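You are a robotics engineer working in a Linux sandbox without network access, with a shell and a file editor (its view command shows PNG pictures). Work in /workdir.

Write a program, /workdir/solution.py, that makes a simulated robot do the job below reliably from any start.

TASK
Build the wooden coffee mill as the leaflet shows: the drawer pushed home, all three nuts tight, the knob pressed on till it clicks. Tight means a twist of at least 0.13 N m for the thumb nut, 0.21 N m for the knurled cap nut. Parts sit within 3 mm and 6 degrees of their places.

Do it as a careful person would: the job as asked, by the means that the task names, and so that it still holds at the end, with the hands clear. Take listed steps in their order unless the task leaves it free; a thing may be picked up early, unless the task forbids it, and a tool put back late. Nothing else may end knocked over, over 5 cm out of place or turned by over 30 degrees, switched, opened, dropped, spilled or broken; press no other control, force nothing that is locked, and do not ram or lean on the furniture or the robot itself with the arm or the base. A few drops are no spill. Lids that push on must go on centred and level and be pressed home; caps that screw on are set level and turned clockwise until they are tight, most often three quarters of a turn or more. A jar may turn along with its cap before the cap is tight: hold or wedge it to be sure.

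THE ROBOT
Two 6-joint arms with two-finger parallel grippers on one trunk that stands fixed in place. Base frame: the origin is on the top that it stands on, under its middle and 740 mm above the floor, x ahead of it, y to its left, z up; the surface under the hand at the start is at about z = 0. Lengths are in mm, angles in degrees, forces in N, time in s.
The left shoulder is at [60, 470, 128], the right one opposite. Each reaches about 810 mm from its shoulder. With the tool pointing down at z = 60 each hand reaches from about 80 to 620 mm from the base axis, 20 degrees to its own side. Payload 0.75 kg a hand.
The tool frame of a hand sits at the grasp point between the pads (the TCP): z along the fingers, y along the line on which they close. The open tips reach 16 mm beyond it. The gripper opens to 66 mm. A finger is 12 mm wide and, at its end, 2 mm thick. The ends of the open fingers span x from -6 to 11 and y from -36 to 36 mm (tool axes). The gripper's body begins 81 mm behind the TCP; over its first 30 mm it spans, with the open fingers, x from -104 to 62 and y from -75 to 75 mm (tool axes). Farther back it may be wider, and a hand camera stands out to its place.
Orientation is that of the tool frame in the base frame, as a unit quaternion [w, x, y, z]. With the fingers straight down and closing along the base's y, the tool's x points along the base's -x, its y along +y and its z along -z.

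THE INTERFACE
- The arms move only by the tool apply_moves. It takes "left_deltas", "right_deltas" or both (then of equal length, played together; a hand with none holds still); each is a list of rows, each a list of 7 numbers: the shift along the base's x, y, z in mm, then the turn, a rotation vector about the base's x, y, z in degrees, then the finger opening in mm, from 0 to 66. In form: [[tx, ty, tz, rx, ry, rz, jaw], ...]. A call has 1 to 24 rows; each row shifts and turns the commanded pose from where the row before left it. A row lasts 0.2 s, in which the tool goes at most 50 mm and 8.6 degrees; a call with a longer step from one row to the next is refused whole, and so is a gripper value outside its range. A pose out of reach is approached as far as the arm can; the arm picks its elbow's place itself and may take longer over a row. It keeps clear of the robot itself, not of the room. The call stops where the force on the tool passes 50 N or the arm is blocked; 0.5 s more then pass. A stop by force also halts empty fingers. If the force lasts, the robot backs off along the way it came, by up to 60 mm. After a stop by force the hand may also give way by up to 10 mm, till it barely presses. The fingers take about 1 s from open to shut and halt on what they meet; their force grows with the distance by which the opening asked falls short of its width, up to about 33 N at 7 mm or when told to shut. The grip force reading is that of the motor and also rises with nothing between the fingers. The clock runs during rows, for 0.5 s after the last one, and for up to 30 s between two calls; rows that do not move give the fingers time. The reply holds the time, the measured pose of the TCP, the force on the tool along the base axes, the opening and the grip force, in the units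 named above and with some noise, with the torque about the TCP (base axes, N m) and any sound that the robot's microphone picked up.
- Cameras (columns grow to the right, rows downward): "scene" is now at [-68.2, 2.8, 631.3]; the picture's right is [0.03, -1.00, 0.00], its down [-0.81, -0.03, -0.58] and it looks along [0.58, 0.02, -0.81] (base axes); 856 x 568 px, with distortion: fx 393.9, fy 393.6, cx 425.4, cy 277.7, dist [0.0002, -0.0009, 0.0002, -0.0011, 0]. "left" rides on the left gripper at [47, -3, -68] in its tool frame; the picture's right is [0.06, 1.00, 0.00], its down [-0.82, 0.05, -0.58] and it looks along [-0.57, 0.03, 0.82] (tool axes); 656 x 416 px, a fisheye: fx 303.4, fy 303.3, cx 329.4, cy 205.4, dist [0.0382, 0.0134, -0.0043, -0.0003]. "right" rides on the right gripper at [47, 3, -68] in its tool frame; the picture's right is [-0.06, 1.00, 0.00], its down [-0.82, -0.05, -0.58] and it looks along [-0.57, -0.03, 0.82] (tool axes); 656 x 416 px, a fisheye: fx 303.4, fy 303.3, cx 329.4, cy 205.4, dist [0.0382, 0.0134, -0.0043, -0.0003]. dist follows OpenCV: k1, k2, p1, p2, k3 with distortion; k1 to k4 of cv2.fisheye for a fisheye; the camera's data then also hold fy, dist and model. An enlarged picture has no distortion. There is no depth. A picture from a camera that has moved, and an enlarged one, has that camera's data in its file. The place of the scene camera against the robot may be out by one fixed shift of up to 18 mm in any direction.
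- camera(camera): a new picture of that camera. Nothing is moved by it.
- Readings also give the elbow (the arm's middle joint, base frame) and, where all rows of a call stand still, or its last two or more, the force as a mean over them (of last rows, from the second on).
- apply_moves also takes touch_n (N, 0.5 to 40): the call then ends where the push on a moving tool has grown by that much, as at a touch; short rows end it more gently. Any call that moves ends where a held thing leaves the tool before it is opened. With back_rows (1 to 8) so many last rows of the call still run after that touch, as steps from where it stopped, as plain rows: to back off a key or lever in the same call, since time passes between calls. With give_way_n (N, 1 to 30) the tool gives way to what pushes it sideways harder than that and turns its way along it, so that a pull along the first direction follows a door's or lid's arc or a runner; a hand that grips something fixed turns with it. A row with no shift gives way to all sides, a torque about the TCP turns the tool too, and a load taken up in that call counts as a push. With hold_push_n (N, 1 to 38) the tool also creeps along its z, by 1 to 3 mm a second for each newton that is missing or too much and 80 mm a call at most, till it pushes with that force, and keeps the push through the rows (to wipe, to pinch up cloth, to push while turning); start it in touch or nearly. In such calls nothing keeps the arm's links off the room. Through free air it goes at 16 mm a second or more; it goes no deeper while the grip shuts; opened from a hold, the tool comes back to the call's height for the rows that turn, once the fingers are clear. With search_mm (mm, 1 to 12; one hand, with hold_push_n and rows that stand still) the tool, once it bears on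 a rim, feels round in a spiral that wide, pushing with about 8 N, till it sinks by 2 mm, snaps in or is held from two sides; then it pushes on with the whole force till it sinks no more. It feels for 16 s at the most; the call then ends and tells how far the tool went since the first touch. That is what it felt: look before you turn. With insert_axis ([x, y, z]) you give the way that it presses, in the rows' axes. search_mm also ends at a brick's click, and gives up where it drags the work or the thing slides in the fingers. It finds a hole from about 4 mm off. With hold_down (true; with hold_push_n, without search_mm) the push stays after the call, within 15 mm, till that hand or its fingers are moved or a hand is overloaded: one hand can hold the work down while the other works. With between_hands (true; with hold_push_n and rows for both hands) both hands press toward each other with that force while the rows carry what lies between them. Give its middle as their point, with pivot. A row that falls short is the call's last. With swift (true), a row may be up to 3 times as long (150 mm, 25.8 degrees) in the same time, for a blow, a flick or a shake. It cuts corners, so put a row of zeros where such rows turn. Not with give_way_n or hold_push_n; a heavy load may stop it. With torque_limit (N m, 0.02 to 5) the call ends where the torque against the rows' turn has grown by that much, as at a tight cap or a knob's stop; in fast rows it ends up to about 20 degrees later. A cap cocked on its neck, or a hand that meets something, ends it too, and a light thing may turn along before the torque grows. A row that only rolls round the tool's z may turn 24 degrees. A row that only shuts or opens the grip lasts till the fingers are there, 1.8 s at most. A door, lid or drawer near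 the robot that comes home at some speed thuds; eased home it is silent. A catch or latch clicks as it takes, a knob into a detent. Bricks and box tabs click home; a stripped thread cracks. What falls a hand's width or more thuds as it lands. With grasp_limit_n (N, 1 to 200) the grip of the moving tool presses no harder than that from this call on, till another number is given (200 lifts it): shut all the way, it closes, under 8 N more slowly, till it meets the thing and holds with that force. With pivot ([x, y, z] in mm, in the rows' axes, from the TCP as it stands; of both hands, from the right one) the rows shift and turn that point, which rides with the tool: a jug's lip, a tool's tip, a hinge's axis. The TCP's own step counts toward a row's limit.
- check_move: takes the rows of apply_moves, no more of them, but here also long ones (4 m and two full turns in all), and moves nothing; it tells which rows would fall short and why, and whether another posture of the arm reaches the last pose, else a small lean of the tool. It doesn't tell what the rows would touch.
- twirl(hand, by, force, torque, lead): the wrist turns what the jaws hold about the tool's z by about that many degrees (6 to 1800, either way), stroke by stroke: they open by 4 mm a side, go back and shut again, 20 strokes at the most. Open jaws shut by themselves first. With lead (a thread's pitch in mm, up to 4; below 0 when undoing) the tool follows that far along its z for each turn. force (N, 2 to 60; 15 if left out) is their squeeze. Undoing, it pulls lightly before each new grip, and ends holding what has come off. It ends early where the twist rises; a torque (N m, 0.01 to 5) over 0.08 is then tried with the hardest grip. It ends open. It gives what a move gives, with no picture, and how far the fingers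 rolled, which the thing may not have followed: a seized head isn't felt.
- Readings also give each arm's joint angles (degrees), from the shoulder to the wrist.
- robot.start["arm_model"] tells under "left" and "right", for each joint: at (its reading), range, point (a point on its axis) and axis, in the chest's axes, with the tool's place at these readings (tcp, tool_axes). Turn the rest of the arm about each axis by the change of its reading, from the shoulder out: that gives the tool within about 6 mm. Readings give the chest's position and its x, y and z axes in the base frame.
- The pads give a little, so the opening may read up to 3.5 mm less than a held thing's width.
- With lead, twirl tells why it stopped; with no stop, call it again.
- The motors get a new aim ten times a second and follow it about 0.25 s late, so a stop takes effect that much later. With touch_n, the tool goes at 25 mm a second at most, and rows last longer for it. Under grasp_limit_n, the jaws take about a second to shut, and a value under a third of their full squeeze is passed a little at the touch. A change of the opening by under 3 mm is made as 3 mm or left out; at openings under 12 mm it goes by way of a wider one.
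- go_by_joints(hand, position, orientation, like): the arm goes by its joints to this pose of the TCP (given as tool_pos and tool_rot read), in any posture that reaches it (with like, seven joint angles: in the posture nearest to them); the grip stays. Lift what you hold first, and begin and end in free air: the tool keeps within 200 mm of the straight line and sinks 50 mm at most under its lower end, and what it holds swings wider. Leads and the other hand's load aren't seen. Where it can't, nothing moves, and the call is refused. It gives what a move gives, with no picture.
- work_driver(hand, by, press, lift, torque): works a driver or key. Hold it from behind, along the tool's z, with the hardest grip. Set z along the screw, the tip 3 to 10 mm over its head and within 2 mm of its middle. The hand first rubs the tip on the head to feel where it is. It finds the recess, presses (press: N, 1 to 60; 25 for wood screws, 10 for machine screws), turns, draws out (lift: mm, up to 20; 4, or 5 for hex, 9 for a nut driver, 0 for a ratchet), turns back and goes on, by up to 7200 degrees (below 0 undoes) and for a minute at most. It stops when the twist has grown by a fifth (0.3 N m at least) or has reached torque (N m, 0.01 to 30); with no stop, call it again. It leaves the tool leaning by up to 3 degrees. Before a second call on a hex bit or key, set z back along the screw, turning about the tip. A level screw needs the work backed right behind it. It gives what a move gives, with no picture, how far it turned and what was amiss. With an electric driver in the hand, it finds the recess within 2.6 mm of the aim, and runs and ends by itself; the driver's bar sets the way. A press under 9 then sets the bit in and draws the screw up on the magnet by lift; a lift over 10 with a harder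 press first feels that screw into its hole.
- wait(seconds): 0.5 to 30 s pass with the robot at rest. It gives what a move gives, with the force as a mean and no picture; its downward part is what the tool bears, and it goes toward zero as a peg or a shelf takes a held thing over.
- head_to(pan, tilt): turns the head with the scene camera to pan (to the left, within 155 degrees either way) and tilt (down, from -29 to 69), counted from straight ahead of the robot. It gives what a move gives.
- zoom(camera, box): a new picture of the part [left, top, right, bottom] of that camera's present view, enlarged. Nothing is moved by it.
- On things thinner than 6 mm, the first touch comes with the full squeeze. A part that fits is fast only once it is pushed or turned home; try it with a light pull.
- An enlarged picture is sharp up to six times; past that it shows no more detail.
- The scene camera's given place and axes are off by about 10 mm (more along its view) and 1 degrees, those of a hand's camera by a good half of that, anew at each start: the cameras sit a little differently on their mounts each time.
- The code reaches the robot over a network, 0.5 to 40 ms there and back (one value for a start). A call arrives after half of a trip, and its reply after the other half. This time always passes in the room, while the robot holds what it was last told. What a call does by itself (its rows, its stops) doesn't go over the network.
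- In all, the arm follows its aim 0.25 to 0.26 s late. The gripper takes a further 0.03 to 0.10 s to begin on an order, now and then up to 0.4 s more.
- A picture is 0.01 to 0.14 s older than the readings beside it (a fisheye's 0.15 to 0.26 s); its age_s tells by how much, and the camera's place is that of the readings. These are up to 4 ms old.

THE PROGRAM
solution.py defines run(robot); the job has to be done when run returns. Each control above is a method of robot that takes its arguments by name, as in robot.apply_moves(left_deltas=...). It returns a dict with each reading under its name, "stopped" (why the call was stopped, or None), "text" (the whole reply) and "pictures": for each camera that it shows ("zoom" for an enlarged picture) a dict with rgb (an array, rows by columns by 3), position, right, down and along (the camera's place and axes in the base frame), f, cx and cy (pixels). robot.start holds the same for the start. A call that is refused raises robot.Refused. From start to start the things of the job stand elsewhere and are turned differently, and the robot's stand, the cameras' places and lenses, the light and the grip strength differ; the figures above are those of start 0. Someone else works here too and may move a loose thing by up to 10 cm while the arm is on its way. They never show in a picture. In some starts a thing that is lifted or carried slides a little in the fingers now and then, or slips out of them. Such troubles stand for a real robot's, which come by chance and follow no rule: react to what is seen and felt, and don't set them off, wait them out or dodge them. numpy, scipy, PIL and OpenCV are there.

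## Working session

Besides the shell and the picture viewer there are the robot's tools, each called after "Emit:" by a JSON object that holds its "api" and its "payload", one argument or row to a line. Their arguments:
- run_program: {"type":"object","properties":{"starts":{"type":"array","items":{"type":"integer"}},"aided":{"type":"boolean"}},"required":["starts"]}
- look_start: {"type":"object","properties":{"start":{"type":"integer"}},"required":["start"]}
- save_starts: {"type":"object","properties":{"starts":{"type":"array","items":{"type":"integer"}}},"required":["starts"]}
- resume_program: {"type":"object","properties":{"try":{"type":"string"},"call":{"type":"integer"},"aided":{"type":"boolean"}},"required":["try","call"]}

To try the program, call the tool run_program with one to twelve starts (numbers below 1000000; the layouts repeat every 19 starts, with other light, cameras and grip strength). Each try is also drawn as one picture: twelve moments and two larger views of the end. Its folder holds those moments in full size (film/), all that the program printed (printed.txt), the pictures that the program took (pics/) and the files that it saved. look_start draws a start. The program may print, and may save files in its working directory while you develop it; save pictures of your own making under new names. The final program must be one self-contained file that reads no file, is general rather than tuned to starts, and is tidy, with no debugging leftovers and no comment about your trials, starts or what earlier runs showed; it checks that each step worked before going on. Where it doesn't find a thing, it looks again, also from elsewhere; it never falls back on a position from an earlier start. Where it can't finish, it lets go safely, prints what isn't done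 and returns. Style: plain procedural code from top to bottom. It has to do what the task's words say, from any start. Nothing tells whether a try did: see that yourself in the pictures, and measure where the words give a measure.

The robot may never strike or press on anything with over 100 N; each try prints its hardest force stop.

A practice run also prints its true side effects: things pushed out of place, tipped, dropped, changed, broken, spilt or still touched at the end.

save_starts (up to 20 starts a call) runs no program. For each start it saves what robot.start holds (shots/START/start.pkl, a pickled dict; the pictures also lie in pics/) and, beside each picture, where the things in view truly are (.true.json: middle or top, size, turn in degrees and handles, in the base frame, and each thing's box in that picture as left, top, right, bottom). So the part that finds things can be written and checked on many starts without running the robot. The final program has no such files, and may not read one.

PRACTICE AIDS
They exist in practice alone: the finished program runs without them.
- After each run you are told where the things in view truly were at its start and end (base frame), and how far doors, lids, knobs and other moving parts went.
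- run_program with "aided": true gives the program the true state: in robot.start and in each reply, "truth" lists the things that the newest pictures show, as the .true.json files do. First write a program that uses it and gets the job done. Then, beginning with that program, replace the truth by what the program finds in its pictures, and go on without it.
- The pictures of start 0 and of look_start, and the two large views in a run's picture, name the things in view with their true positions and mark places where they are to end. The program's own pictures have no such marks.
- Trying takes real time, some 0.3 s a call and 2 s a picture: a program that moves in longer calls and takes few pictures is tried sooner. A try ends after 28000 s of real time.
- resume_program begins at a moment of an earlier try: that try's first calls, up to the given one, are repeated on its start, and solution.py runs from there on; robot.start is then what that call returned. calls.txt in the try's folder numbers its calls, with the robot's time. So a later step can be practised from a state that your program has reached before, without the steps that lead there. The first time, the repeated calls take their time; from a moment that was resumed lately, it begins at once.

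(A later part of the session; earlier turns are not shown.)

```bash
cd /workdir && cat src/a_head.py src/b_shapes.py src/c_parts.py
```

```text
import cv2
import numpy as np
from scipy import ndimage, optimize
from scipy.spatial.transform import Rotation

X, Y, Z = np.eye(3)


# ---------------------------------------------------------------- poses (4 x 4 matrices; mm and degrees)

def unit(v):
    v = np.asarray(v, float)
    return v / (np.linalg.norm(v, axis=-1, keepdims=True) + 1e-12)


def pose(place=(0, 0, 0), turn=(0, 0, 0)):
    T = np.eye(4)
    T[:3, :3] = Rotation.from_rotvec(np.array(turn, float), degrees=True).as_matrix()
    T[:3, 3] = place
    return T


def flat(x, y, z, yaw=0.0):
    return pose((x, y, z), (0, 0, yaw))


def inv(T):
    return np.linalg.inv(T)


def carry(T, points):
    points = np.asarray(points, float)
    return points @ T[..., :3, :3].swapaxes(-1, -2) + (T[..., None, :3, 3] if T.ndim > 2 else T[:3, 3])


def nudge(T, step):
    """T shifted by step[:3] and turned about its own origin by the rotation vector step[3:]."""
    out = pose(turn=step[3:]) @ T
    out[:3, 3] = T[:3, 3] + step[:3]
    return out


def gap(A, B):
    """The step that nudges A onto B."""
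    turn = Rotation.from_matrix(B[:3, :3] @ A[:3, :3].T).as_rotvec(degrees=True)
    return np.r_[B[:3, 3] - A[:3, 3], turn]


def lifted(T, height):
    return pose((0, 0, height)) @ T


def yaw_of(T):
    return np.degrees(np.arctan2(T[1, 0] - T[0, 1], T[0, 0] + T[1, 1]))


def tilt_of(T):
    return np.degrees(np.arccos(np.clip(T[2, 2], -1, 1)))


def wrap(angle, period=360.0):
    return (angle + period / 2) % period - period / 2


def heading(angle):
    a = np.radians(angle)
    return np.stack([np.cos(a), np.sin(a), 0 * a], -1)


def bearing(v):
    return np.degrees(np.arctan2(v[1], v[0]))


def size(v):
    return float(np.linalg.norm(v))


# ---------------------------------------------------------------- solids, their edges, and what hides them
# An edge point is a row of 13 numbers: place, tangent, the normals of the two faces that meet, fillet radius.

SMOOTH = 0.6  # an edge with this fillet or more shows only as an outline


def section(outline, holes=()):
    """A flat shape as a grid of distances from its outline, below zero inside."""
    low = outline.min(0) - 1
    cell = max(0.15, np.ptp(outline, axis=0).max() / 500)
    mask = np.zeros(np.ceil((outline.max(0) + 1 - low) / cell).astype(int)[::-1] + 1, np.uint8)
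    for shape, value in [(outline, 1)] + [(hole, 0) for hole in holes]:
        cv2.fillPoly(mask, [np.round((shape - low) / cell * 16).astype(np.int32)], value, shift=4)
    outside, inside = (cv2.distanceTransform(m, cv2.DIST_L2, 5) for m in (1 - mask, mask))
    return (outside - inside + 1) * cell, low, cell


def solid(edges, at, spacing, **shape):
    edges = np.vstack(edges)
    dots = edges[::max(1, round(3 / spacing)), :3]
    return dict(edges=edges, at=at, spacing=spacing, dots=dots, **shape)


def straight_edge(a, b, face1, face2, fillet, spacing):
    n = int(size(b - a) / spacing + 0.63)
    points = a + (np.arange(n)[:, None] + 0.5) / max(n, 1) * (b - a)
    return np.hstack([points, np.tile(np.r_[unit(b - a), face1, face2, fillet], (n, 1))])


def side_normals(shape):
    """The outward normal of each side of a counter-clockwise shape."""
    sides = unit(np.roll(shape, -1, 0) - shape)
    return np.c_[sides[:, 1], -sides[:, 0]]


def polygon(radii, count, start=0.0, at=(0, 0)):
    """Corners round a point; the radii repeat count times."""
    radii = np.tile(radii, count)
    return heading(start + np.arange(len(radii)) * 360 / len(radii))[:, :2] * radii[:, None] + at


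def lathe(corners, at=np.eye(4), spacing=1.0):
    """A turned solid from its corners (radius, height and, if any, fillet), counter-clockwise."""
    corners = np.array([(*corner, 0)[:3] for corner in corners], float)
    profile, normals, edges = corners[:, :2], side_normals(corners[:, :2]), []
    for i, (r, z, fillet) in enumerate(corners):
        if r > 0:
            n = max(10, int(2 * np.pi * r / spacing + 0.63))
            out = heading(np.arange(n) * 360 / n)
            faces = [out * nr + Z * nz for nr, nz in (normals[i - 1], normals[i])]
            edges.append(np.hstack([out * r + Z * z, np.cross(Z, out), *faces, np.full((n, 1), fillet)]))
    radius = profile[:, 0].max()
    return solid(edges, at, spacing, profile=profile, bevel=0.0,
                 section=section(np.where(profile[:, :1] > 0, profile, profile - [1, 0])),
                 low=np.array([-radius, -radius, profile[:, 1].min()]),
                 high=np.array([radius, radius, profile[:, 1].max()]))


def prism(outline, z0, z1, at=np.eye(4), holes=(), fillet=0.0, bevel=0.0, spacing=1.0):
    """An upright solid on a counter-clockwise outline; a bevel cuts its upper and lower edges."""
    outline, holes, edges = np.array(outline, float), [np.array(hole, float)[::-1] for hole in holes], []
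    for shape in [outline] + holes:
        normals = np.pad(side_normals(shape), ((0, 0), (0, 1)))
        before = np.roll(normals, 1, 0)
        bend = (normals * before).sum(1, keepdims=True)
        full = np.pad(shape, ((0, 0), (0, 1)))
        cut = full - bevel * (normals + before) / (1 + bend)
        for i, normal in enumerate(normals):
            j = (i + 1) % len(shape)
            for z, up in ((z0, -Z), (z1, Z)):
                slope = unit(normal + up) if bevel else normal
                edges.append(straight_edge(cut[i] + z * Z, cut[j] + z * Z, slope, up, fillet, spacing))
                if bevel:
                    level = z * Z - bevel * up
                    edges.append(straight_edge(full[i] + level, full[j] + level, normal, slope, 0, spacing))
            edges.append(straight_edge(full[i] + (z0 + bevel) * Z, full[i] + (z1 - bevel) * Z, before[i], normal,
                                       fillet if bend[i] < 0.3 else SMOOTH, spacing))
    return solid(edges, at, spacing, section=section(outline, holes), bevel=bevel,
                 low=np.r_[outline.min(0), z0], high=np.r_[outline.max(0), z1])


def rectangle(x0, x1, y0, y1):
    return [(x0, y0), (x1, y0), (x1, y1), (x0, y1)]


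def box(x0, x1, y0, y1, z0, z1, **options):
    return prism(rectangle(x0, x1, y0, y1), z0, z1, **options)


def placed(solids, T):
    return [dict(body, at=T @ body['at']) for body in solids]


def distance(body, points):
    """How far points, given in a solid's own frame, are from it; below zero inside."""
    field, low, cell = body['section']
    turned = 'profile' in body
    plane = np.stack([np.hypot(points[..., 0], points[..., 1]), points[..., 2]], -1) if turned else points[..., :2]
    grid = (plane - low) / cell
    near = np.clip(np.round(grid), 0, np.array(field.shape[::-1]) - 1)
    flat_way = field[near[..., 1].astype(int), near[..., 0].astype(int)]
    flat_way = np.where(flat_way > 0, np.hypot(flat_way, np.linalg.norm(grid - near, axis=-1) * cell), flat_way)
    if turned:
        return flat_way
    up = np.maximum(body['low'][2] - points[..., 2], points[..., 2] - body['high'][2])
    return np.where((flat_way > 0) & (up > 0), np.hypot(flat_way, up), np.maximum(flat_way, up))


def clearance(solids, poses, others, enough=25.0):
    """For each pose of the solids, how far they stay from the others, up to what is enough."""
    room = np.full(len(poses), enough)
    middles = np.array([carry(other['at'], (other['low'] + other['high']) / 2) for other in others])
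    radii = np.array([size(other['high'] - other['low']) / 2 for other in others])
    for body in solids:
        at, radius = poses @ body['at'], size(body['high'] - body['low']) / 2
        middle = carry(at, [(body['low'] + body['high']) / 2])
        close = np.linalg.norm(middle - middles, axis=-1) < radius + radii + enough
        for k in np.flatnonzero(close.any(0)):
            other, which = others[k], np.flatnonzero(close[:, k] & (room > -3))
            which = which[distance(other, carry(inv(other['at']), middle[which, 0])) < radius + room[which]]
            if len(which):
                between = inv(other['at']) @ at[which]
                room[which] = np.minimum.reduce([room[which], distance(other, carry(between, body['dots'])).min(1),
                                                 distance(body, carry(inv(between), other['dots'])).min(1)])
    return room


def all_dots(solids):
    return np.vstack([carry(body['at'], body['dots']) for body in solids])


def flanks(body, eye):
    """The lines along which a turned solid curves out of sight."""
    lines = []
    profile = body['profile']
    for (r0, z0), (r1, z1) in zip(profile, np.roll(profile, -1, 0)):
        if z1 - z0 > 0.01 and r0 + r1 > 0:
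            c = (r0 + (r1 - r0) / (z1 - z0) * (eye[2] - z0)) / (size(eye[:2]) + 1e-9)
            if abs(c) < 0.99:
                for side in (-1, 1):
                    out = heading(bearing(eye) + side * np.degrees(np.arccos(c)))
                    lines.append(straight_edge(out * r0 + Z * z0, out * r1 + Z * z1, unit(eye), -unit(eye), 0,
                                               body['spacing']))
    return lines


def edge_points(solids, eye):
    """For each edge point: its corner, where it shows on its fillet, its tangent, and whether it can show."""
    out = []
    for body in solids:
        at = body['at']
        own_eye = carry(inv(at), eye)
        rows = np.vstack([body['edges']] + (flanks(body, own_eye) if 'profile' in body and 'plain' not in body else []))
        corner, tangent, face1, face2, fillet = np.split(rows, [3, 6, 9, 12], 1)
        sight = own_eye - corner
        front1, front2 = (face1 * sight).sum(1) > 0, (face2 * sight).sum(1) > 0
        graze = unit(np.cross(tangent, sight))
        graze *= np.sign((graze * (face1 + face2)).sum(1, keepdims=True))
        inset = (face1 + face2) / np.maximum(1 + (face1 * face2).sum(1, keepdims=True), 0.1)
        shown = corner + fillet * (np.where((front1 != front2)[:, None], graze, unit(face1 + face2)) - inset)
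        shows = (front1 != front2) | (front1 & (fillet[:, 0] < SMOOTH))
        out.append((carry(at, corner), carry(at, shown), tangent @ at[:3, :3].T, shows))
    return [np.concatenate(column) for column in zip(*out)]


def hidden(solids, points, eye):
    """Which of the points have a solid between them and the eye."""
    out = np.zeros(len(points), bool)
    for body in solids:
        back = inv(body['at'])
        start = carry(back, points)
        way = carry(back, eye) - start
        way[np.abs(way) < 1e-9] = 1e-9
        a, b = (body['low'] + 0.15 - start) / way, (body['high'] - 0.15 - start) / way
        enter, leave = np.maximum(np.minimum(a, b).max(1), 0), np.minimum(np.maximum(a, b).min(1), 1)
        rays = np.flatnonzero((leave > enter) & ~out)
        if len(rays):
            share = enter[rays, None] + (leave - enter)[rays, None] * np.linspace(0, 1, 28)
            depth = distance(body, start[rays, None] + share[..., None] * way[rays, None])
            out[rays] = depth.min(1) < -0.12 - 0.3 * body['bevel']
    return out

# ---------------------------------------------------------------- the mill's parts, the other things, the hand
# A part's own frame lies on its axis, at its underside, as it sits in the mill. The case's front faces its -y.

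def plain(body, bore=0.0):
    """A solid whose edges don't show, but for those of a bore within this radius."""
    return dict(body, edges=body['edges'][np.hypot(*body['edges'][:, :2].T) < bore], plain=True)


POSTS = (-50, 50)
CRANK_ARM = 80.0
CASE_WALLS = [(-60, -56), (-30.6, -56), (-28.8, -53), (-28.8, 40), (28.8, 40), (28.8, -53), (30.6, -56), (60, -56),
              (60, 56), (-60, 56)]
COGS = polygon([18, 18, 15.9, 15.9], 10, -4.5)
SHAPES = {
    'case': [box(-68, 68, -64, 64, 0, 12, spacing=2, fillet=3.5), prism(CASE_WALLS, 12, 50, spacing=2),
             box(-60, 60, -56, 56, 50, 74, spacing=2), box(-63, 63, -59, 59, 74, 80, spacing=2, fillet=2.5),
             box(-25, 25, -56.3, -56, 56, 68, spacing=2),
             lathe([(4.2, 80), (26.9, 80), (26.9, 96), (24.8, 96), (23.3, 94), (23.3, 88), (5.4, 88), (4.2, 86.8)],
                   spacing=1.5)]
    + [lathe([(0, 80), (5.9, 80), (5.9, 136, 1), (2.9, 136), (2.9, 154.7), (1.6, 156), (0, 156)], flat(x, 0, 0))
       for x in POSTS],
    'drawer': [prism(rectangle(-28, 28, 0, 94), 0, 36.2, holes=[rectangle(-24.3, 24.3, 3.5, 90.3)], fillet=1.2,
                     spacing=1.5),
               plain(box(-27, 27, 1, 93, 0, 4, spacing=3)), box(-29, 29, -8, 0, 0, 40.2, fillet=1.5, spacing=1.5),
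               lathe([(0, 8), (5.8, 8), (5.8, 16.7), (9.7, 19, 0.6), (9.7, 30.1, 1.5), (0, 30.1)],
                     pose((0, 0, 20.3), (90, 0, 0)))],
    'shaft': [lathe([(0, 0), (4, 0), (4, 7), (15, 7), (8, 25), (6, 25), (6, 87.6), (5.55, 88.1), (0, 88.1)]),
              prism(polygon([4.68], 6, 30), 86, 100.1, bevel=0.84, spacing=0.7),
              lathe([(0, 100), (2.95, 100), (2.95, 109.6), (1.6, 111), (0, 111)], spacing=0.7)],
    'ring': [lathe([(16, 0), (22.95, 0), (22.95, 18.9), (17.95, 18.9), (12.75, 11.85)])]
    + [box(-4.05, 4.05, a, b, 1, 6.6, fillet=0.5) for a, b in ((22, 26.1), (-26.1, -22))],
    'hopper': [lathe([(27.45, 0), (30.8, 0), (30.8, 19.4), (38.8, 29.3), (38.8, 49.3, 0.8), (35.6, 49.3), (35.6, 29.4),
                      (27.45, 19.3)], spacing=1.5)],
    'bridge': [lathe([(6.3, 0), (12.95, 0, 0.8), (12.95, 10.1, 0.8), (6.3, 10.1)])]
    + [lathe([(3.5, 0), (9.95, 0, 0.8), (9.95, 10.1, 0.8), (3.5, 10.1)], flat(x, 0, 0)) for x in POSTS]
    + [box(a, b, -6.7, 6.7, 0, 9.7, fillet=0.8) for a, b in ((-44, -9), (9, 44))],
    'thumb nut': [prism(polygon([11.5, 11.18, 10.83, 11.18], 12), 0, 13.1, bevel=0.5, spacing=0.7),
                  plain(lathe([(3.23, 0), (5, 0), (5, 13.1), (3.23, 13.1)], spacing=0.5), 4)],
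    'collar': [lathe([(6.4, 1), (7.4, 0), (9.9, 0), (10.4, 0.5), (10.4, 12.5), (9.9, 13), (7.4, 13), (6.4, 12)],
                     spacing=0.7)],
    'wheel': [prism(COGS, 0, 9, holes=[COGS * 0.36], bevel=0.5, spacing=0.7)],
    'crank': [lathe([(6, 0, 1), (10.95, 0, 1), (10.95, 13.2, 1), (6, 13.2, 1)]),
              plain(prism(polygon([7.5], 6, 30), 0, 13.2, holes=[polygon([4.85], 6, 30)], spacing=0.7), 5.2),
              box(10, 78, -5.85, 5.85, 0.5, 8.9, fillet=1.5),
              lathe([(0, 0.3), (9.9, 0.3, 1), (9.9, 9, 1), (3.5, 9), (3.5, 24.2), (2.5, 25.2), (0, 25.2)],
                    flat(CRANK_ARM, 0, 0), spacing=0.7)],
    'cap nut': [prism(polygon([12.1, 11.78, 11.4, 11.78], 12), 0, 11, bevel=0.5, spacing=0.7),
                lathe([(0, 11), (11.15, 11), (9.15, 15.9, SMOOTH), (3.9, 19.3, SMOOTH), (0, 19.4)], spacing=0.7)],
    'knob': [lathe([(3.8, 17), (3.8, 1), (4.8, 0), (11.8, 0), (12.4, 0.6), (12.4, 18), (14.8, 25.2, 3), (14.8, 32.1),
                    (8.9, 38.2), (0, 38.2), (0, 17)])],
    'block': [lathe([(4.3, 0), (27, 0, 0.6), (27, 16, 0.6), (4.3, 16)], spacing=1.5)],
    'leaflet': [box(-210, 210, 0, 297, -4, 0, at=pose(turn=(63, 0, 0)), spacing=4)],
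}

# The straight edges of the finger on the tool's +y side, with its pad at y = 0.
FINGER_EDGES = np.array([
    [(7.65, -0.11, 16.25), (-2.23, -0.11, 15.8)], [(7.65, -0.11, 16.25), (15.09, 4.05, -23.44)],
    [(-2.23, -0.11, 15.8), (-24.7, 6.13, -45.3)], [(7.65, 1.62, 16.25), (15.17, 19.66, -23.44)],
    [(1.24, 1.62, -0.7), (4.9, 3.7, -20.55)], [(1.24, 1.62, -0.7), (-3.49, 3.7, -20.94)]])
TIP = np.array([2.7, 0, 16.0])


def finger_solids(side):
    """One finger as wedges that widen toward its root, with its pad at y = 0."""
    wedges = []
    for near, far, x0, x1 in ((0, 4, -3.5, 8.3), (4, 12, -6.5, 10), (12, 24, -11, 12.5), (24, 42, -18, 16),
                              (42, 62, -25, 20), (62, 97, -35, 30)):
        back = [min(1.8 + 0.45 * v, 42) for v in (near, far)]
        outline = [(0, 16 - far), (back[1], 16 - far), (back[0], 16 - near), (0, 16 - near)]
        outline = [(side * y, z) for y, z in outline][::side]
        wedges.append(prism(outline, x0, x1, at=pose(turn=120 * unit([1, 1, 1])), spacing=3 + far / 20))
    return wedges


def finger_screen(side):
    """A plate through one finger that hides from the hand's camera what that finger hides."""
    back, far = (a + (b - a) * 80 / (a[2] - b[2]) for a, b in FINGER_EDGES[[3, 2]] * [1, side, 1])
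    corners = np.array([(8.3, 0.3 * side, 16.8), back + X, far - X, (-2.9, -0.5 * side, 16.6)])
    at = pose(corners[0])
    normal = unit(np.cross(back - corners[0], far - corners[0]))
    at[:3, :3] = np.array([unit(back - corners[0]), np.cross(normal, unit(back - corners[0])), normal]).T
    return prism(carry(inv(at), corners)[:, :2], -0.4, 0.4, at=at, spacing=10)


FINGERS = {side: finger_solids(side) for side in (-1, 1)}
SCREENS = {side: [finger_screen(side)] for side in (-1, 1)}
PALM = [box(-36, 36, -78, 78, -135, -81, spacing=8), box(-108, -36, -30, 30, -165, -81, spacing=10),
        box(34, 66, -18, 18, -110, -56, spacing=6), lathe([(0, -245), (48, -245), (48, -135), (0, -135)], spacing=15)]


def pair(fingers, opening):
    return [body for side in (-1, 1) for body in placed(fingers[side], pose((0, side * opening / 2, 0)))]


def hand_solids(opening):
    return pair(FINGERS, opening) + PALM
```

```bash
cd /workdir && cat src/d_fit.py src/e_arm.py
```

```text
# ---------------------------------------------------------------- pictures, and fitting solids to their edges

def as_view(picture):
    """A picture with its camera. 'at' is the camera's pose: x to the right, y down, z along the view."""
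    at = pose(picture['position'])
    at[:3, :3] = Rotation.from_matrix(np.array([picture[k] for k in ('right', 'down', 'along')]).T).as_matrix()
    rgb = np.asarray(picture['rgb'])
    return dict(at=at, rgb=rgb, tone=np.sqrt(rgb.astype(np.float32) + 4), f=picture['f'],
                centre=np.array([picture['cx'], picture['cy']]), layers={}, screens=[],
                fisheye=picture['dist'] if picture.get('model') == 'fisheye' else None)


def project(view, points):
    p = carry(inv(view['at']), points)
    if view['fisheye'] is None:
        return p[..., :2] / np.maximum(p[..., 2:], 1e-3) * view['f'] + view['centre']
    r = np.hypot(p[..., :1], p[..., 1:2]) + 1e-9
    a = np.minimum(np.arctan2(r, p[..., 2:]), 1.5)
    return p[..., :2] / r * a * np.polyval(list(view['fisheye'])[::-1] + [1], a * a) * view['f'] + view['centre']


def rays_through(view, pixels):
    """The directions in which these pixels look."""
    p = (np.asarray(pixels, float) - view['centre']) / view['f']
    if view['fisheye'] is not None:
        a = r = np.linalg.norm(p, axis=-1, keepdims=True) + 1e-9
        for _ in range(5):
            a = r / np.polyval(list(view['fisheye'])[::-1] + [1], a * a)
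        p = p / r * np.tan(np.minimum(a, 1.5))
    return unit(np.concatenate([p, np.ones_like(p[..., :1])], -1)) @ view['at'][:3, :3].T


def in_frame(view, pixels, margin=3):
    height, width = view['rgb'].shape[:2]
    inside = (pixels > margin).all(-1) & (pixels < np.array([width, height]) - 1 - margin).all(-1)
    if view['fisheye'] is not None:
        inside &= np.linalg.norm(pixels - view['centre'], axis=-1) < 335
    return inside


def pixels_per_mm(view, point):
    across = unit(np.cross(point - view['at'][:3, 3], view['at'][:3, 1]))
    return size(project(view, point + across) - project(view, point))


def sample(image, pixels):
    """The image's values at these places."""
    places = pixels.reshape(-1, 2).astype(np.float32)
    padded = np.zeros((len(places) // 1024 + 1, 1024, 2), np.float32)
    padded.reshape(-1, 2)[:len(places)] = places
    values = cv2.remap(image, padded, None, cv2.INTER_LINEAR, borderMode=cv2.BORDER_REPLICATE)
    return values.reshape(padded.size // 2, -1)[:len(places)].reshape(pixels.shape[:-1] + (-1,))


def edge_layer(view, blur):
    """Per pixel, at this blur: the edge's strength and its doubled direction, and the strength of mere grain."""
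    blur = 2 ** (round(2 * np.log2(max(blur, 1.0))) / 2)
    if blur not in view['layers']:
        soft = cv2.GaussianBlur(view['tone'], (0, 0), blur)
        gx, gy = (cv2.Sobel(soft, cv2.CV_32F, dx, 1 - dx, ksize=1) * (blur * 1.25) for dx in (1, 0))
        xx, yy, xy = (gx * gx).mean(2), (gy * gy).mean(2), (gx * gy).mean(2)
        grain = max(0.12, 3.0 * float(np.sqrt(np.percentile((xx + yy)[::3, ::3], 35))))
        view['layers'][blur] = np.dstack([xx + yy, xx - yy, 2 * xy]), grain
    return view['layers'][blur]


def visible_edges(solids, T, view, others=()):
    """Edge points and tangents, in the solids' own frame, that this view shows when they stand at T."""
    eye = view['at'][:3, 3]
    corners, points, tangents, shows = edge_points(solids, carry(inv(T), eye))
    keep = np.flatnonzero(shows & in_frame(view, project(view, carry(T, points))))
    keep = keep[~hidden(placed(solids, T) + list(others) + view['screens'], carry(T, corners[keep]), eye)]
    return points[keep], tangents[keep]


def edge_pixels(view, T, points, tangents):
    pixels = project(view, carry(T, points))
    along = unit(project(view, carry(T, points + 0.1 * tangents)) - pixels)
    return pixels, np.stack([-along[..., 1], along[..., 0]], -1)


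def across(values, normals):
    """From edge_layer's values: the squared strength across the normals less that along the edge."""
    nx, ny = normals[..., 0], normals[..., 1]
    return values[..., 1] * (nx * nx - ny * ny) + values[..., 2] * 2 * nx * ny


def agreement(view, pixels, normals, blur):
    """Near 1 where the picture has an edge of the expected direction, about 0 in clutter or on a blank."""
    layer, grain = edge_layer(view, blur)
    values = sample(layer, pixels)
    return across(values, normals) / (values[..., 0] + 4 * grain ** 2) * in_frame(view, pixels, 0)


def nearest_edges(view, pixels, normals, reach):
    """How far along each normal the likeliest edge lies, and how much it counts."""
    layer, grain = edge_layer(view, reach / 6)
    steps = np.linspace(-1, 1, 25) * max(reach, 3.0)
    values = sample(layer, pixels[:, None] + steps[:, None] * normals[:, None])
    strength = np.sqrt(np.maximum(across(values, normals[:, None]), 0))
    before, middle, after = strength[:, :-2], strength[:, 1:-1], strength[:, 2:]
    clear = middle ** 2 / (values[:, 1:-1, 0] + grain ** 2)
    merit = ((middle >= before) & (middle > after)) * clear * middle ** 0.3 * np.exp(-2 * (steps[1:-1] / steps[-1]) ** 2)
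    pick = np.arange(len(pixels)), merit.argmax(1)
    between = (after[pick] - before[pick]) / (2 * (2 * middle[pick] - before[pick] - after[pick]) + 1e-9)
    weight = (merit[pick] > 0) * clear[pick] ** 2 * middle[pick] / (middle[pick] + 3 * grain)
    return steps[1:-1][pick[1]] + np.clip(between, -1, 1) * (steps[1] - steps[0]), weight


def refine(solids, T, views, spread, others=(), reaches=(2.5, 1.6, 1.0, 0.6, 0.4), guess=None):
    """Moves T until the solids' edges lie on the pictures' edges.

    spread says how far each of the six freedoms may lie from the guess; reaches are the search widths in mm.
    Returns the pose and the share of edge points that found an edge.
    """
    guess = T if guess is None else guess
    stiff = np.diag(1 / np.array(spread, float) ** 2)
    found, count = 0.0, 0
    for reach in reaches:
        edges = [visible_edges(solids, T, view, others) for view in views]
        for _ in range(3):
            rows, misses, weights, widths = [], [], [], []
            for view, (points, tangents) in zip(views, edges):
                if len(points):
                    scale = pixels_per_mm(view, carry(T, points.mean(0)))
                    pixels, normals = edge_pixels(view, T, points, tangents)
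                    miss, weight = nearest_edges(view, pixels, normals, reach * scale)
                    moved = [project(view, carry(nudge(T, 0.01 * step), points)) - pixels for step in np.eye(6)]
                    rows.append((np.array(moved) * normals).sum(2).T / 0.01)
                    misses.append(miss)
                    weights.append(weight)
                    widths.append(np.full(len(miss), max(reach * scale, 3.0) / 3))
            if not rows:
                return T, 0.0
            rows, misses, weights, widths = map(np.concatenate, (rows, misses, weights, widths))
            step = np.zeros(6)
            for _ in range(4):
                trust = weights / (1 + ((misses - rows @ step) / widths) ** 2) ** 2
                weighted = rows.T * trust / (2 * widths) ** 2
                step = np.linalg.solve(weighted @ rows + stiff, weighted @ misses + stiff @ gap(T, guess))
            T = nudge(T, step)
            found, count = trust.sum(), len(trust)
    return T, found / max(count, 20)

# ---------------------------------------------------------------- the arms
# Joint angles: the arm's bearing, the upper arm's lean, the elbow's bend, forearm roll, wrist bend, wrist roll.

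HANDS = ('left', 'right')
LOWEST, HIGHEST = np.array([-170, -60, 26, -100, 14, -168]), np.array([170, 76, 158, 100, 122, 168])
state = {}


def ask(control, **arguments):
    reply = getattr(state['robot'], control)(**arguments)
    if 'left_tool_pos' in reply:
        state['reading'] = reply
    return reply


def reading(hand, name):
    return state['reading'][f'{hand}_{name}']


def learn_arms(start):
    state.update(shoulder={}, offsets={}, jaw={}, lens={}, mount={}, sightings=[], stand=0)
    for hand in HANDS:
        model = start['arm_model'][hand]
        shoulder, elbow, wrist, tool = np.array([model['point'][i] for i in (1, 3, 5)] + [model['tcp']])
        state['links'] = size(elbow - shoulder), size(wrist - elbow), size(tool - wrist)
        state['shoulder'][hand] = shoulder + start['chest position']
        state['offsets'][hand] = np.zeros(9)  # of the six joints, and of the shoulder's place
        state['jaw'][hand] = 66.0


def euler(axes, angles):
    angles = np.stack(angles, -1)
    matrices = Rotation.from_euler(axes, angles.reshape(-1, len(axes)), degrees=True).as_matrix()
    return matrices.reshape(angles.shape[:-1] + (3, 3))


def arm_pose(hand, angles, offsets=np.zeros(9)):
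    """The tool's pose at these joint readings."""
    q = np.moveaxis(angles + offsets[:6], -1, 0)
    upper, fore = euler('ZY', (q[0], q[1])), euler('ZY', (q[0], q[1] + q[2]))
    T = np.zeros(upper.shape[:-2] + (4, 4)) + np.eye(4)
    T[..., :3, :3] = fore @ euler('ZYZ', q[3:])
    links = sum(length * link[..., :3, 2] for length, link in zip(state['links'], (upper, fore, T)))
    T[..., :3, 3] = state['shoulder'][hand] + offsets[6:] + links
    return T


def arm_angles(hand, T, offsets=np.zeros(9)):
    """The joint readings at which the tool has this pose."""
    upper, fore, last = state['links']
    x, y, z = np.moveaxis(T[..., :3, 3] - last * T[..., :3, 2] - state['shoulder'][hand] - offsets[6:], -1, 0)
    bend = np.arccos(np.clip((x * x + y * y + z * z - upper ** 2 - fore ** 2) / (2 * upper * fore), -1, 1))
    lean = np.arctan2(np.hypot(x, y), z) - np.arctan2(fore * np.sin(bend), upper + fore * np.cos(bend))
    q = np.degrees([np.arctan2(y, x), lean, bend])
    W = euler('ZY', (q[0], q[1] + q[2])).swapaxes(-1, -2) @ T[..., :3, :3]
    wrist = [np.arctan2(W[..., 1, 2], W[..., 0, 2]), np.arccos(np.clip(W[..., 2, 2], -1, 1)),
             np.arctan2(W[..., 2, 1], -W[..., 2, 0])]
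    return np.moveaxis(np.concatenate([q, np.degrees(wrist)]), 0, -1) - offsets[:6]


def angles_now(hand):
    T = pose(reading(hand, 'tool_pos'))
    T[:3, :3] = Rotation.from_quat(np.roll(reading(hand, 'tool_rot'), -1)).as_matrix()
    return arm_angles(hand, T)


def angles_for(hand, T):
    return arm_angles(hand, T, state['offsets'][hand])


def tool_at(hand, angles):
    return arm_pose(hand, angles, state['offsets'][hand])


def tool_now(hand):
    return tool_at(hand, angles_now(hand))


def within_reach(angles):
    return ((angles > LOWEST) & (angles < HIGHEST)).all(-1)


def pointing(place, yaw=0.0, pitch=0.0):
    """The fingers down, the camera looking toward yaw; pitch swings the fingers that way too."""
    return flat(*place, yaw) @ pose(turn=(0, 180 - pitch, 0))


def rows_through(hand, way, step=40.0):
    """Rows that take the arm from the first of these joint angles through the others."""
    rows = []
    for a, b in zip(way, way[1:]):
        poses = arm_pose(hand, np.linspace(a, b, 7))
        moves = np.array([gap(A, B) for A, B in zip(poses, poses[1:])])
        longest = max(np.linalg.norm(moves[:, :3], axis=1).max() / step, np.linalg.norm(moves[:, 3:], axis=1).max() / 8)
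        poses = arm_pose(hand, np.linspace(a, b, int(6 * longest) + 2))
        rows += [gap(A, B) for A, B in zip(poses, poses[1:])]
    return rows


def play(hand, rows, **options):
    for first in range(0, len(rows), 24):
        deltas = [[*map(float, row), float(state['jaw'][hand])] for row in rows[first:first + 24]]
        reply = ask('apply_moves', **{hand + '_deltas': deltas}, **options)
        if reply['stopped']:
            break
    return reply
```

```bash
cd /workdir && cat src/f_move.py src/g_look.py
```

```text
# ---------------------------------------------------------------- where things are, and moving among them
# things[name] has its kind and one of: at (on the table), seat (in the case's frame), held (hand, pose in the tool's).

things = {}
TABLE = [box(-1000, 1000, -1000, 1000, -200, 0, spacing=500)]
ROBOT = [body for y in (-470, 470) for body in (
    prism(polygon([108], 8, 22.5), 0, 24, flat(60, y, 0), spacing=6), box(-140, 0, y - 50, y + 50, 0, 75, spacing=8),
    lathe([(0, 0), (64, 0), (64, 165), (0, 165)], flat(60, y, 0), spacing=8))]
ROBOT += [lathe([(0, 0), (54, 0), (54, 8), (49, 8), (49, 50), (42, 75), (0, 75)], spacing=6),
          lathe([(0, 0), (25, 0), (25, 620), (0, 620)], pose((0, 0, 40), (0, -19, 0)), spacing=8)]
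STILL = np.zeros(6)


class Failed(Exception):
    """A step could not be done."""


def place_of(name):
    thing = things[name]
    if 'seat' in thing:
        return things['case']['at'] @ thing['seat']
    if 'held' in thing:
        return tool_now(thing['held'][0]) @ thing['held'][1]
    return thing.get('at')


def note_place(name, **where):
    things[name] = dict(kind=things[name]['kind'], **where)


def shape_of(name):
    return SHAPES[things[name]['kind']]


def solids_around(*but):
    """Everything that stands on the table or sits in the mill."""
    return [body for name, thing in things.items() if name not in but and ('at' in thing or 'seat' in thing)
            for body in placed(shape_of(name), place_of(name))]


def held_by(hand):
    return next((name for name, thing in things.items() if thing.get('held', [None])[0] == hand), None)


def opening_of(hand):
    return max(reading(hand, 'finger_gap'), state['jaw'][hand])


def other(hand):
    return HANDS[1 - HANDS.index(hand)]


def obstacles(hand, *but):
    return solids_around(*but) + ROBOT + placed(hand_solids(opening_of(other(hand))), tool_now(other(hand)))


def raised(hand, angles, height):
    """The same pose at least this high, drawn in toward the shoulder as far as that needs."""
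    T = tool_at(hand, angles)
    T[2, 3] = max(T[2, 3], height)
    inward = unit((state['shoulder'][hand] - T[:3, 3]) * [1, 1, 0])
    while angles_for(hand, T)[2] < min(angles[2], 35) - 1:
        T[:3, 3] += 5 * inward
    return np.clip(angles_for(hand, T), np.minimum(LOWEST, angles), np.maximum(HIGHEST, angles))


def route(hand, goal):
    """Joint angles from here to the goal: the lowest way up, across and down that keeps clear of everything."""
    start, name = angles_now(hand), held_by(hand)
    moving = hand_solids(opening_of(hand)) + (placed(shape_of(name), things[name]['held'][1]) if name else [])
    others, ways = obstacles(hand) + TABLE, []
    heights = sorted(tool_at(hand, angles)[2, 3] for angles in (start, goal))
    for height in [0] + list(np.arange(heights[0] + 20, 400, 30)):
        way = [start, raised(hand, start, height), raised(hand, goal, height), goal]
        samples = np.vstack([np.linspace(a, b, int(np.abs(b - a).max() / 2.5) + 2) for a, b in zip(way, way[1:])])
        poses = tool_at(hand, samples)
        room = clearance(moving, poses, others, 35.0)
        need = 30.0
        for end in (0, -1):
            need = np.minimum(need, room[end] - 2 + 0.2 * np.linalg.norm(poses[:, :3, 3] - poses[end, :3, 3], axis=1))
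        ways.append(((room - need).min(), way))
        if ways[-1][0] >= 0:
            break
    return max(ways, key=lambda entry: entry[0])[1]


def travel(hand, T):
    """Takes the tool through free air to about this pose."""
    for _ in range(3):
        way = route(hand, angles_for(hand, T))
        reply = play(hand, rows_through(hand, way, 30.0 if held_by(hand) else 42.0) + [STILL])
        miss = gap(tool_now(hand), T)
        if not reply['stopped'] and size(miss[:3]) < 25 and size(miss[3:]) < 8:
            return
    raise Failed(f'the {hand} arm does not get through')


def glide(hand, T, step=15.0, **options):
    """Moves the tool toward this pose on a straight line, by so many mm a row."""
    start = tool_now(hand)
    move = gap(start, T)
    count = int(max(size(move[:3]) / step, size(move[3:]) / 5)) + 1
    poses = arm_pose(hand, angles_for(hand, np.array([nudge(start, move * k / count) for k in range(count + 1)])))
    return play(hand, [gap(A, B) for A, B in zip(poses, poses[1:])] + [STILL], **options)


def settle(hand, T, within=1.5, tries=3):
    """Corrects the tool's pose until the joints' friction no longer keeps it from this one."""
    for _ in range(tries):
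        miss = gap(tool_now(hand), T)
        if size(miss[:3]) > within or size(miss[3:]) > 1:
            glide(hand, T)


def creep(hand, T, direction, within=1.0, longest=12.0, **options):
    """Closes in on T along the direction in ever shorter steps, and keeps to the line meanwhile.

    Returns how far it is still short, if something has stopped it.
    """
    for _ in range(30):
        short = (T[:3, 3] - tool_now(hand)[:3, 3]) @ direction
        if short < within:
            break
        rest = short - min(longest, max(0.65 * short, min(short, 2.5)))
        if glide(hand, pose(-rest * direction) @ T, max((short - rest) / 3, 1.0), **options)['stopped']:
            break
    return (T[:3, 3] - tool_now(hand)[:3, 3]) @ direction


def rise(hand, height, direction=Z):
    """Moves the tool straight away by at least this much."""
    goal = pose((height + 3) * direction) @ tool_now(hand)
    for _ in range(4):
        if (goal[:3, 3] - tool_now(hand)[:3, 3]) @ direction > 5:
            glide(hand, goal, 8.0)


def set_jaw(hand, opening, **options):
    state['jaw'][hand] = float(np.clip(opening, 0, 66))
    return play(hand, [STILL] * 3, **options)


def park(hand):
    T = pointing(state['shoulder'][hand] * [1, 1, 0] + [260, 0, 230], 0, 10)
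    if size(gap(tool_now(hand), T)[:3]) > 40:
        travel(hand, T)
# ---------------------------------------------------------------- looking with the hands' cameras, and calibration

ON_TABLE = (30, 30, 3, 0.6, 0.6, 20)  # how far a thing's six freedoms may lie from what is believed of it


def zoom_in(camera, whole, points, margin):
    """An enlarged picture that takes in these points and so many mm around them."""
    height, width = whole['rgb'].shape[:2]
    pixels = np.clip(project(whole, points), 0, [width, height])
    half = np.ptp(pixels, axis=0) / 2 + margin * pixels_per_mm(whole, points.mean(0))
    half = np.maximum(half, width / 13)
    middle = (pixels.min(0) + pixels.max(0)) / 2
    corners = np.clip([middle - half, middle + half], 0, [width, height])
    return as_view(ask('zoom', camera=camera, box=[int(v) for v in corners.ravel()])['pictures']['zoom'])


def hand_view(hand, points=None, margin=10.0):
    """A picture from the hand's camera: enlarged on these points if they need less than the whole of it."""
    at = tool_now(hand) @ state['mount'][hand]
    whole = dict(state['lens'][hand], at=at)
    if points is None or np.ptp(np.clip(project(whole, points), 0, [656, 416]), axis=0).max() > 380:
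        view = as_view(ask('camera', camera=hand)['pictures'][hand])
    else:
        view = zoom_in(hand, whole, points, margin)
    return dict(view, at=at, screens=placed(pair(SCREENS, reading(hand, 'finger_gap')), tool_now(hand)))


def shifts_that_fit(solids, T, view, within, others, count=3):
    """The poses, shifted across the view by up to so many mm, at which the edges agree best with the picture."""
    points, tangents = visible_edges(solids, T, view, others)
    if len(points) < 10:
        return []
    centre = carry(T, points.mean(0))
    scale = pixels_per_mm(view, centre)
    blur = max(within / 25, size(points.std(0)) / 35, 0.3)
    pixels, normals = edge_pixels(view, T, *(a[::len(points) // 200 + 1] for a in (points, tangents)))
    steps = np.arange(-within, within + 0.01, 1.5 * blur) * scale
    grid = np.stack(np.meshgrid(steps, steps), -1)
    score = agreement(view, pixels + grid[:, :, None], normals, blur * scale).mean(-1)
    peaks = np.argwhere(score == ndimage.maximum_filter(score, 5))
    peaks = peaks[np.argsort(-score[tuple(peaks.T)])][:count]
    rays = rays_through(view, project(view, centre) + grid[tuple(peaks.T)])
    sight = centre - view['at'][:3, 3]
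    return [(score[tuple(peak)], pose(ray * size(sight) - sight) @ T, blur) for peak, ray in zip(peaks, rays)]


def fit_near(solids, T, view, within, spread, others=(), yaws=(0,)):
    """The best fitting pose within so many mm of T, and its share of edges found."""
    starts = [start for yaw in yaws for start in shifts_that_fit(solids, T @ flat(0, 0, 0, yaw), view, within, others)]
    starts.sort(key=lambda start: -start[0])
    fits = [(T, 0.0)]
    for score, start, blur in starts[:4]:
        if score > 0.7 * starts[0][0]:
            fine = max(0.3, 2.5 / pixels_per_mm(view, start[:3, 3]))
            guess = nudge(start, gap(start, T) * [0, 0, 1, 0, 0, 0]) if spread[0] > 3 * spread[2] else start
            fits.append(refine(solids, start, [view], spread, others, np.geomspace(max(3 * blur, fine), fine, 5), guess))
    return max(fits, key=lambda fit: fit[1])


def calibrate_mount(hand, picture):
    """Finds where the hand's camera truly sits, from how it sees the open fingers."""
    state['lens'][hand] = whole = as_view(picture)
    whole['at'] = inv(arm_pose(hand, angles_now(hand))) @ whole['at']
    edges = [straight_edge(*((ends + Y * reading(hand, 'finger_gap') / 2) * [1, side, 1]), X, -X, 0, 0.7)
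             for ends in FINGER_EDGES for side in (-1, 1)]
    fingers = [dict(plain(box(0, 1, 0, 1, 900, 901)), edges=np.vstack(edges))]
    points, tangents = (a[::4] for a in visible_edges(fingers, np.eye(4), whole))
    shifts = np.stack(np.meshgrid(*[np.arange(-18, 18.1, 1.5)] * 3), -1).reshape(-1, 1, 3)
    score = agreement(whole, *edge_pixels(whole, np.eye(4), points + shifts, tangents), 2.8).mean(1)
    spread = (20, 20, 20, 1, 1, 1)
    fits = [refine(fingers, pose(shifts[i, 0]), [whole], spread, (), (3, 2, 1.3, 0.8, 0.6)) for i in np.argsort(-score)[:4]]
    T = max(fits, key=lambda fit: fit[1])[0]
    close = dict(as_view(ask('zoom', camera=hand, box=[165, 86, 495, 416])['pictures']['zoom']), at=whole['at'])
    T = refine(fingers, T, [whole, close], spread, (), (0.8, 0.5, 0.4))[0]
    state['mount'][hand] = inv(T) @ whole['at']


def look_poses(hand, point, distances, count):
    """Free and reachable poses, as unlike each other as can be, from which the hand's camera sees this point."""
    toward = bearing(point - state['shoulder'][hand])
    poses = []
    for far in distances:
        seen = state['mount'][hand][:3, 3] + far * unit([-0.33, 0, 1])
        for yaw in (0, -40, 40, -85, 85):
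            for pitch in (0, 15, 30, 45):
                for lean in (0, -15, 15):
                    poses.append(pointing(point, toward + yaw, pitch) @ pose(turn=(lean, 0, 0)) @ pose(-seen))
    poses = np.array(poses)
    angles = angles_for(hand, poses)
    good = within_reach(angles) & (angles[:, 2] > 35)
    good[good] = clearance(hand_solids(66), poses[good], obstacles(hand) + TABLE, 45.0) > 44
    poses, angles, chosen = poses[good], angles[good] * [2, 1, 1, 1, 1, 0.4], [0]
    while len(chosen) < min(count, len(poses)):
        chosen.append(np.linalg.norm(angles[:, None] - angles[chosen], axis=-1).min(1).argmax())
    return poses[chosen] if len(poses) else []


def solve_offsets():
    """The joints' offsets and the case's places that best explain all the sightings of the case."""
    sightings, middle = state['sightings'], pose((0, 0, 80))
    stands = sorted({stand for _, _, _, stand in sightings})
    groups = [(hand, *map(np.array, zip(*[(q, seen, stands.index(stand)) for h, q, seen, stand in sightings if h == hand])))
              for hand in HANDS if any(entry[0] == hand for entry in sightings)]
    last = {stand: tool_at(hand, q) @ seen for hand, q, seen, stand in sightings}

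    def misses(x):
        offsets, cases = dict(zip(HANDS, x[:18].reshape(2, 9))), x[18:].reshape(-1, 3)
        out = [(x[:18].reshape(2, 9) / [2, 2, 2, 2, 2, 2, 2, 2, 10]).ravel()]
        for hand, angles, seen, stand in groups:
            error = inv(np.array([flat(cx, cy, 80, yaw) for cx, cy, yaw in cases]))[stand]
            error = error @ arm_pose(hand, angles, offsets[hand]) @ seen @ middle
            out += [error[:, :3, 3].ravel() / 0.6, Rotation.from_matrix(error[:, :3, :3]).as_rotvec(True).ravel() / 0.15]
        return np.concatenate(out)

    first = np.concatenate([state['offsets'][hand] for hand in HANDS] + [[*last[s][:2, 3], yaw_of(last[s])] for s in stands])
    x = optimize.least_squares(misses, first, loss='soft_l1', max_nfev=40).x
    state['offsets'] = dict(zip(HANDS, x[:18].reshape(2, 9)))
    things['case']['at'] = flat(x[-3], x[-2], 0, x[-1])


def calibrate_arm(hand, count):
    """Looks at the case from several sides, and learns from that how the arm's readings are off."""
    park(other(hand))
    seen = 0
    for T in look_poses(hand, carry(place_of('case'), 70 * Z), (250, 310), count):
        travel(hand, T)
        rough = not any(entry[0] == hand for entry in state['sightings'])
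        view = hand_view(hand, carry(place_of('case'), all_dots(SHAPES['case'])), 35 if rough else 15)
        at, share = fit_near(SHAPES['case'], place_of('case'), view, 50 if rough else 25, (30, 30, 30, 5, 5, 5),
                             solids_around('case'))
        if share > 0.2:
            state['sightings'].append((hand, angles_now(hand), inv(tool_now(hand)) @ at, state['stand']))
            solve_offsets()
            seen += 1
    return seen
```

```bash
cd /workdir && cat src/h_plan.py src/i_pick.py
```

```text
# ---------------------------------------------------------------- choosing grips

ROUND = np.arange(0, 360, 15)
PITCHES = (0, -15, 15, -30, 30, 45)
LYING = (-60, -50, -40, 40, 50, 60)


def grips(width, spots, turns, pitches, cost=0.0, pad=2.0):
    """Tool poses in a part's frame. A spot is x, y, the height of the fingertips' lowest corner, and a yaw."""
    return [(flat(0, 0, 0, turn) @ pointing((x, y, low + 5 * np.abs(heading(pitch)).sum()), yaw, pitch)
             @ pose((-pad, 0, 5 - TIP[2])), width, cost)
            for x, y, low, yaw in spots for turn in turns for pitch in pitches]


GRIPS = {
    'case': grips(53.8, [(0, 0, 82, yaw) for yaw in (-45, -32, 32, 45)], (0, 180), (0, 15, 30)),
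    'drawer': grips(56, [(0, 14, 12, 90), (0, 14, 12, -90)], [0], PITCHES + (-45,))
    + grips(56, [(0, 36, 12, 90), (0, 36, 12, -90)], [0], PITCHES, 1.0),
    'shaft': grips(12, [(0, 0, 72, 0)], ROUND, PITCHES + LYING),
    'ring': grips(45.9, [(0, 0, 9.5, 0)], ROUND, PITCHES),
    'hopper': grips(3.2, [(0, -37.2, 37, 0), (0, 37.2, 37, 0)], ROUND, PITCHES + (-40, 38)),
    'bridge': grips(25.9, [(0, 0, 2, 0)], (0, 180), PITCHES)
    + grips(25.9, [(0, 0, 2, yaw) for yaw in (-30, -15, 15, 30)], (0, 180), PITCHES, 0.5),
    'thumb nut': grips(22.3, [(0, 0, 2.5, 0)], ROUND, PITCHES + LYING, pad=0),
    'collar': grips(20.8, [(0, 0, 2.5, 0)], ROUND, PITCHES + LYING),
    'wheel': grips(35, [(0, 0, 2, 0)], ROUND, PITCHES),
    'crank': grips(11.7, [(22, 0, 2, 0), (22, 0, 2, 180)], [0], PITCHES)
    + grips(21.9, [(0, 0, 2.5, yaw) for yaw in (-40, -20, 20, 40, 140, 160, 200, 220)], [0], PITCHES, 3.0),
    'cap nut': grips(23.5, [(0, 0, 2.5, 0)], ROUND, PITCHES + LYING, pad=0),
    'knob': grips(29.6, [(0, 0, 22, 0)], ROUND, PITCHES + LYING),
}
PERIOD = {'case': 360, 'drawer': 360, 'crank': 360, 'ring': 180, 'bridge': 180, 'shaft': 60}  # the rest are round
HOVER = 60.0  # how far back from a grip the hand first looks


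def wide_for(width):
    return min(66.0, width + 14)


def loose_for(width):
    return min(66.0, width + 8)


def strain(hand, poses):
    """How awkward each pose is for the arm; without limit where it is out of reach."""
    q = angles_for(hand, poses)
    pitch = np.degrees(np.arccos(np.clip(-poses[..., 2, 2], -1, 1)))
    cost = ((np.maximum(48 - q[..., 2], 0) / 12) ** 2 + (pitch / 28) ** 2 + (q[..., 5] / 140) ** 4
            + (np.maximum(30 - q[..., 4], 0) / 10) ** 2)
    return np.where(within_reach(q), cost, np.inf)


def effort(hand, ways, opening, strangers, familiars):
    """The cost of each way, which is a row of tool poses: its strain, and how near it comes to things.

    The hand is meant to come close to the familiars.
    """
    cost = strain(hand, ways).max(1)
    good = np.flatnonzero(np.isfinite(cost))
    if len(good):
        poses = ways[good].reshape(-1, 4, 4)
        _, first, again = np.unique(np.round(poses.reshape(-1, 16), 1) + 0.0, True, True, axis=0)
        room = np.minimum.reduce([clearance(hand_solids(opening), poses[first], strangers, 16.0),
                                  clearance(pair(FINGERS, opening), poses[first], familiars, 4.0) * 4 + 8,
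                                  clearance(PALM, poses[first], familiars, 16.0)])
        room = room[again.ravel()].reshape(len(good), -1).min(1)
        cost[good] += np.where(room > 4, (np.maximum(16 - room, 0) / 5) ** 2, np.inf)
    return cost


def pick_costs(hand, name, at):
    """For each grip, the cost of taking the thing from this place."""
    tools, widths, costs = map(np.array, zip(*GRIPS[things[name]['kind']]))
    tools = at @ tools
    ways = np.stack([tools @ pose(-back * Z) for back in np.linspace(0, HOVER, 4)], 1)
    costs[(np.abs(tools[:, 2, 1]) > 0.1) | (tools[:, 2, 2] > -0.6)] = np.inf
    for width in set(widths):
        which = (widths == width) & np.isfinite(costs)
        costs[which] += effort(hand, ways[which], wide_for(width), solids_around(name) + ROBOT,
                               placed(shape_of(name), at) + TABLE)
    return costs


def turned_ways(name, at):
    return np.array([at @ flat(0, 0, 0, turn) for turn in range(0, 360, PERIOD.get(things[name]['kind'], 15))])


def best_grip(name, at, goals, backs, upright=False):
    """The cheapest way to bring a thing from a place to one of the goals: its cost, hand, grip, width and goal.

    backs are the shifts from the goal through which it comes in.
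    """
    kind = things[name]['kind']
    tools, widths, _ = map(np.array, zip(*GRIPS[kind]))
    mill = [other for other in things if other == 'case' or 'seat' in things[other]]
    familiars = [body for other in mill if other != name for body in placed(shape_of(other), place_of(other))] + TABLE
    plans = [(np.inf,)]
    for hand in HANDS:
        costs = pick_costs(hand, name, at)
        if upright:
            costs[tools[:, 2, 2] > -0.999] = np.inf
        for width in set(widths):
            which = np.flatnonzero((widths == width) & np.isfinite(costs))
            ends = (goals[None] @ tools[which, None]).reshape(-1, 4, 4)
            ways = np.stack([pose(back) @ ends for back in backs], 1)
            total = effort(hand, ways, loose_for(width), solids_around(name, *mill) + ROBOT, familiars)
            total = total.reshape(len(which), len(goals)) + costs[which, None]
            if len(which):
                i, j = np.unravel_index(total.argmin(), total.shape)
                plans.append((total[i, j], hand, tools[which[i]], width, goals[j]))
    return min(plans, key=lambda plan: plan[0])
# ---------------------------------------------------------------- taking things up and setting them down

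FACETS = {'thumb nut': (0, 10, 20), 'cap nut': (0, 10, 20), 'wheel': (0, 12, 24)}  # yaws at which to seek the knurls
ENOUGH = 0.2  # the share of a thing's edges that must be found


def dots_of(name):
    return carry(place_of(name), all_dots(shape_of(name)))


def see_on_table(hand, name, within):
    """Looks at a thing near where it is believed to be, and corrects that belief."""
    view = hand_view(hand, dots_of(name), within * 0.7)
    at, share = fit_near(shape_of(name), place_of(name), view, within, ON_TABLE, solids_around(name),
                         FACETS.get(things[name]['kind'], (0,)))
    if share < ENOUGH:
        raise Failed(f'the {name} is not where it was')
    note_place(name, at=at)


def see_in_hand(hand, name, view, within=5.0):
    at, share = fit_near(shape_of(name), place_of(name), view, within, (4, 4, 4, 4, 4, 4), solids_around(name))
    if share < ENOUGH:
        raise Failed(f'the {name} does not sit in the fingers as it should')
    note_place(name, held=(hand, inv(tool_now(hand)) @ at))


def alike(name, at, wanted):
    """The thing's pose with that turn about its axis, among those that make no difference, nearest to the wanted."""
    turn = yaw_of(inv(at) @ wanted)
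    period = PERIOD.get(things[name]['kind'])
    return at @ flat(0, 0, 0, turn - wrap(turn, period) if period else turn)


def grasp(hand, name, grip, width):
    planned = place_of(name)

    def aim(back):
        return alike(name, place_of(name), planned) @ grip @ pose(-back * Z)

    park(other(hand))
    state['jaw'][hand] = wide_for(width)
    travel(hand, aim(HOVER))
    see_on_table(hand, name, 20)
    glide(hand, aim(22))
    see_on_table(hand, name, 5)
    creep(hand, aim(0), aim(0)[:3, 2])
    set_jaw(hand, 0)
    if not width - 5 < reading(hand, 'finger_gap') < width + 3:
        raise Failed(f'the fingers did not shut on the {name}')
    note_place(name, held=(hand, inv(tool_now(hand)) @ place_of(name)))


def pick(hand, name, grip, width):
    grasp(hand, name, grip, width)
    rise(hand, 25)
    see_in_hand(hand, name, hand_view(hand, dots_of(name), 6))


def let_go(hand, name, width, **where):
    set_jaw(hand, loose_for(width))
    note_place(name, **where)


def tool_for(name, at):
    """The pose of the tool that has the held thing at this place."""
    return at @ inv(things[name]['held'][1])


def set_down(hand, name, width, at):
    travel(hand, lifted(tool_for(name, at), 25))
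    creep(hand, tool_for(name, lifted(at, 4)), -Z)
    creep(hand, tool_for(name, lifted(at, -4)), -Z, touch_n=4)
    now = place_of(name)
    let_go(hand, name, width, at=nudge(at, gap(at, now) * [1, 1, 0, 0, 0, 1]))
    rise(hand, 40)


def slide_case(hand, grip, width, goal):
    """The case is too heavy to carry, so it is slid over the table."""
    grasp(hand, 'case', grip, width)
    level, lead = np.array([1, 1, 0, 0, 0, 1]), np.zeros(6)
    for _ in range(20):
        start = tool_now(hand)
        step = gap(start, tool_for('case', goal)) * level
        if size(step[:3]) < 4 and abs(step[5]) < 3 or size(lead[:3]) > 70:
            break
        step /= max(1, size(step[:3]) / 25, abs(step[5]) / 15)
        glide(hand, nudge(start, step), 5.0)
        lead += step - gap(start, tool_now(hand)) * level
    glide(hand, nudge(tool_now(hand), -0.8 * lead))
    at = place_of('case')
    let_go(hand, 'case', width, at=flat(*at[:2, 3], 0, yaw_of(at)))
    rise(hand, HOVER, -tool_now(hand)[:3, 2])
    see_on_table(hand, 'case', 15)
```

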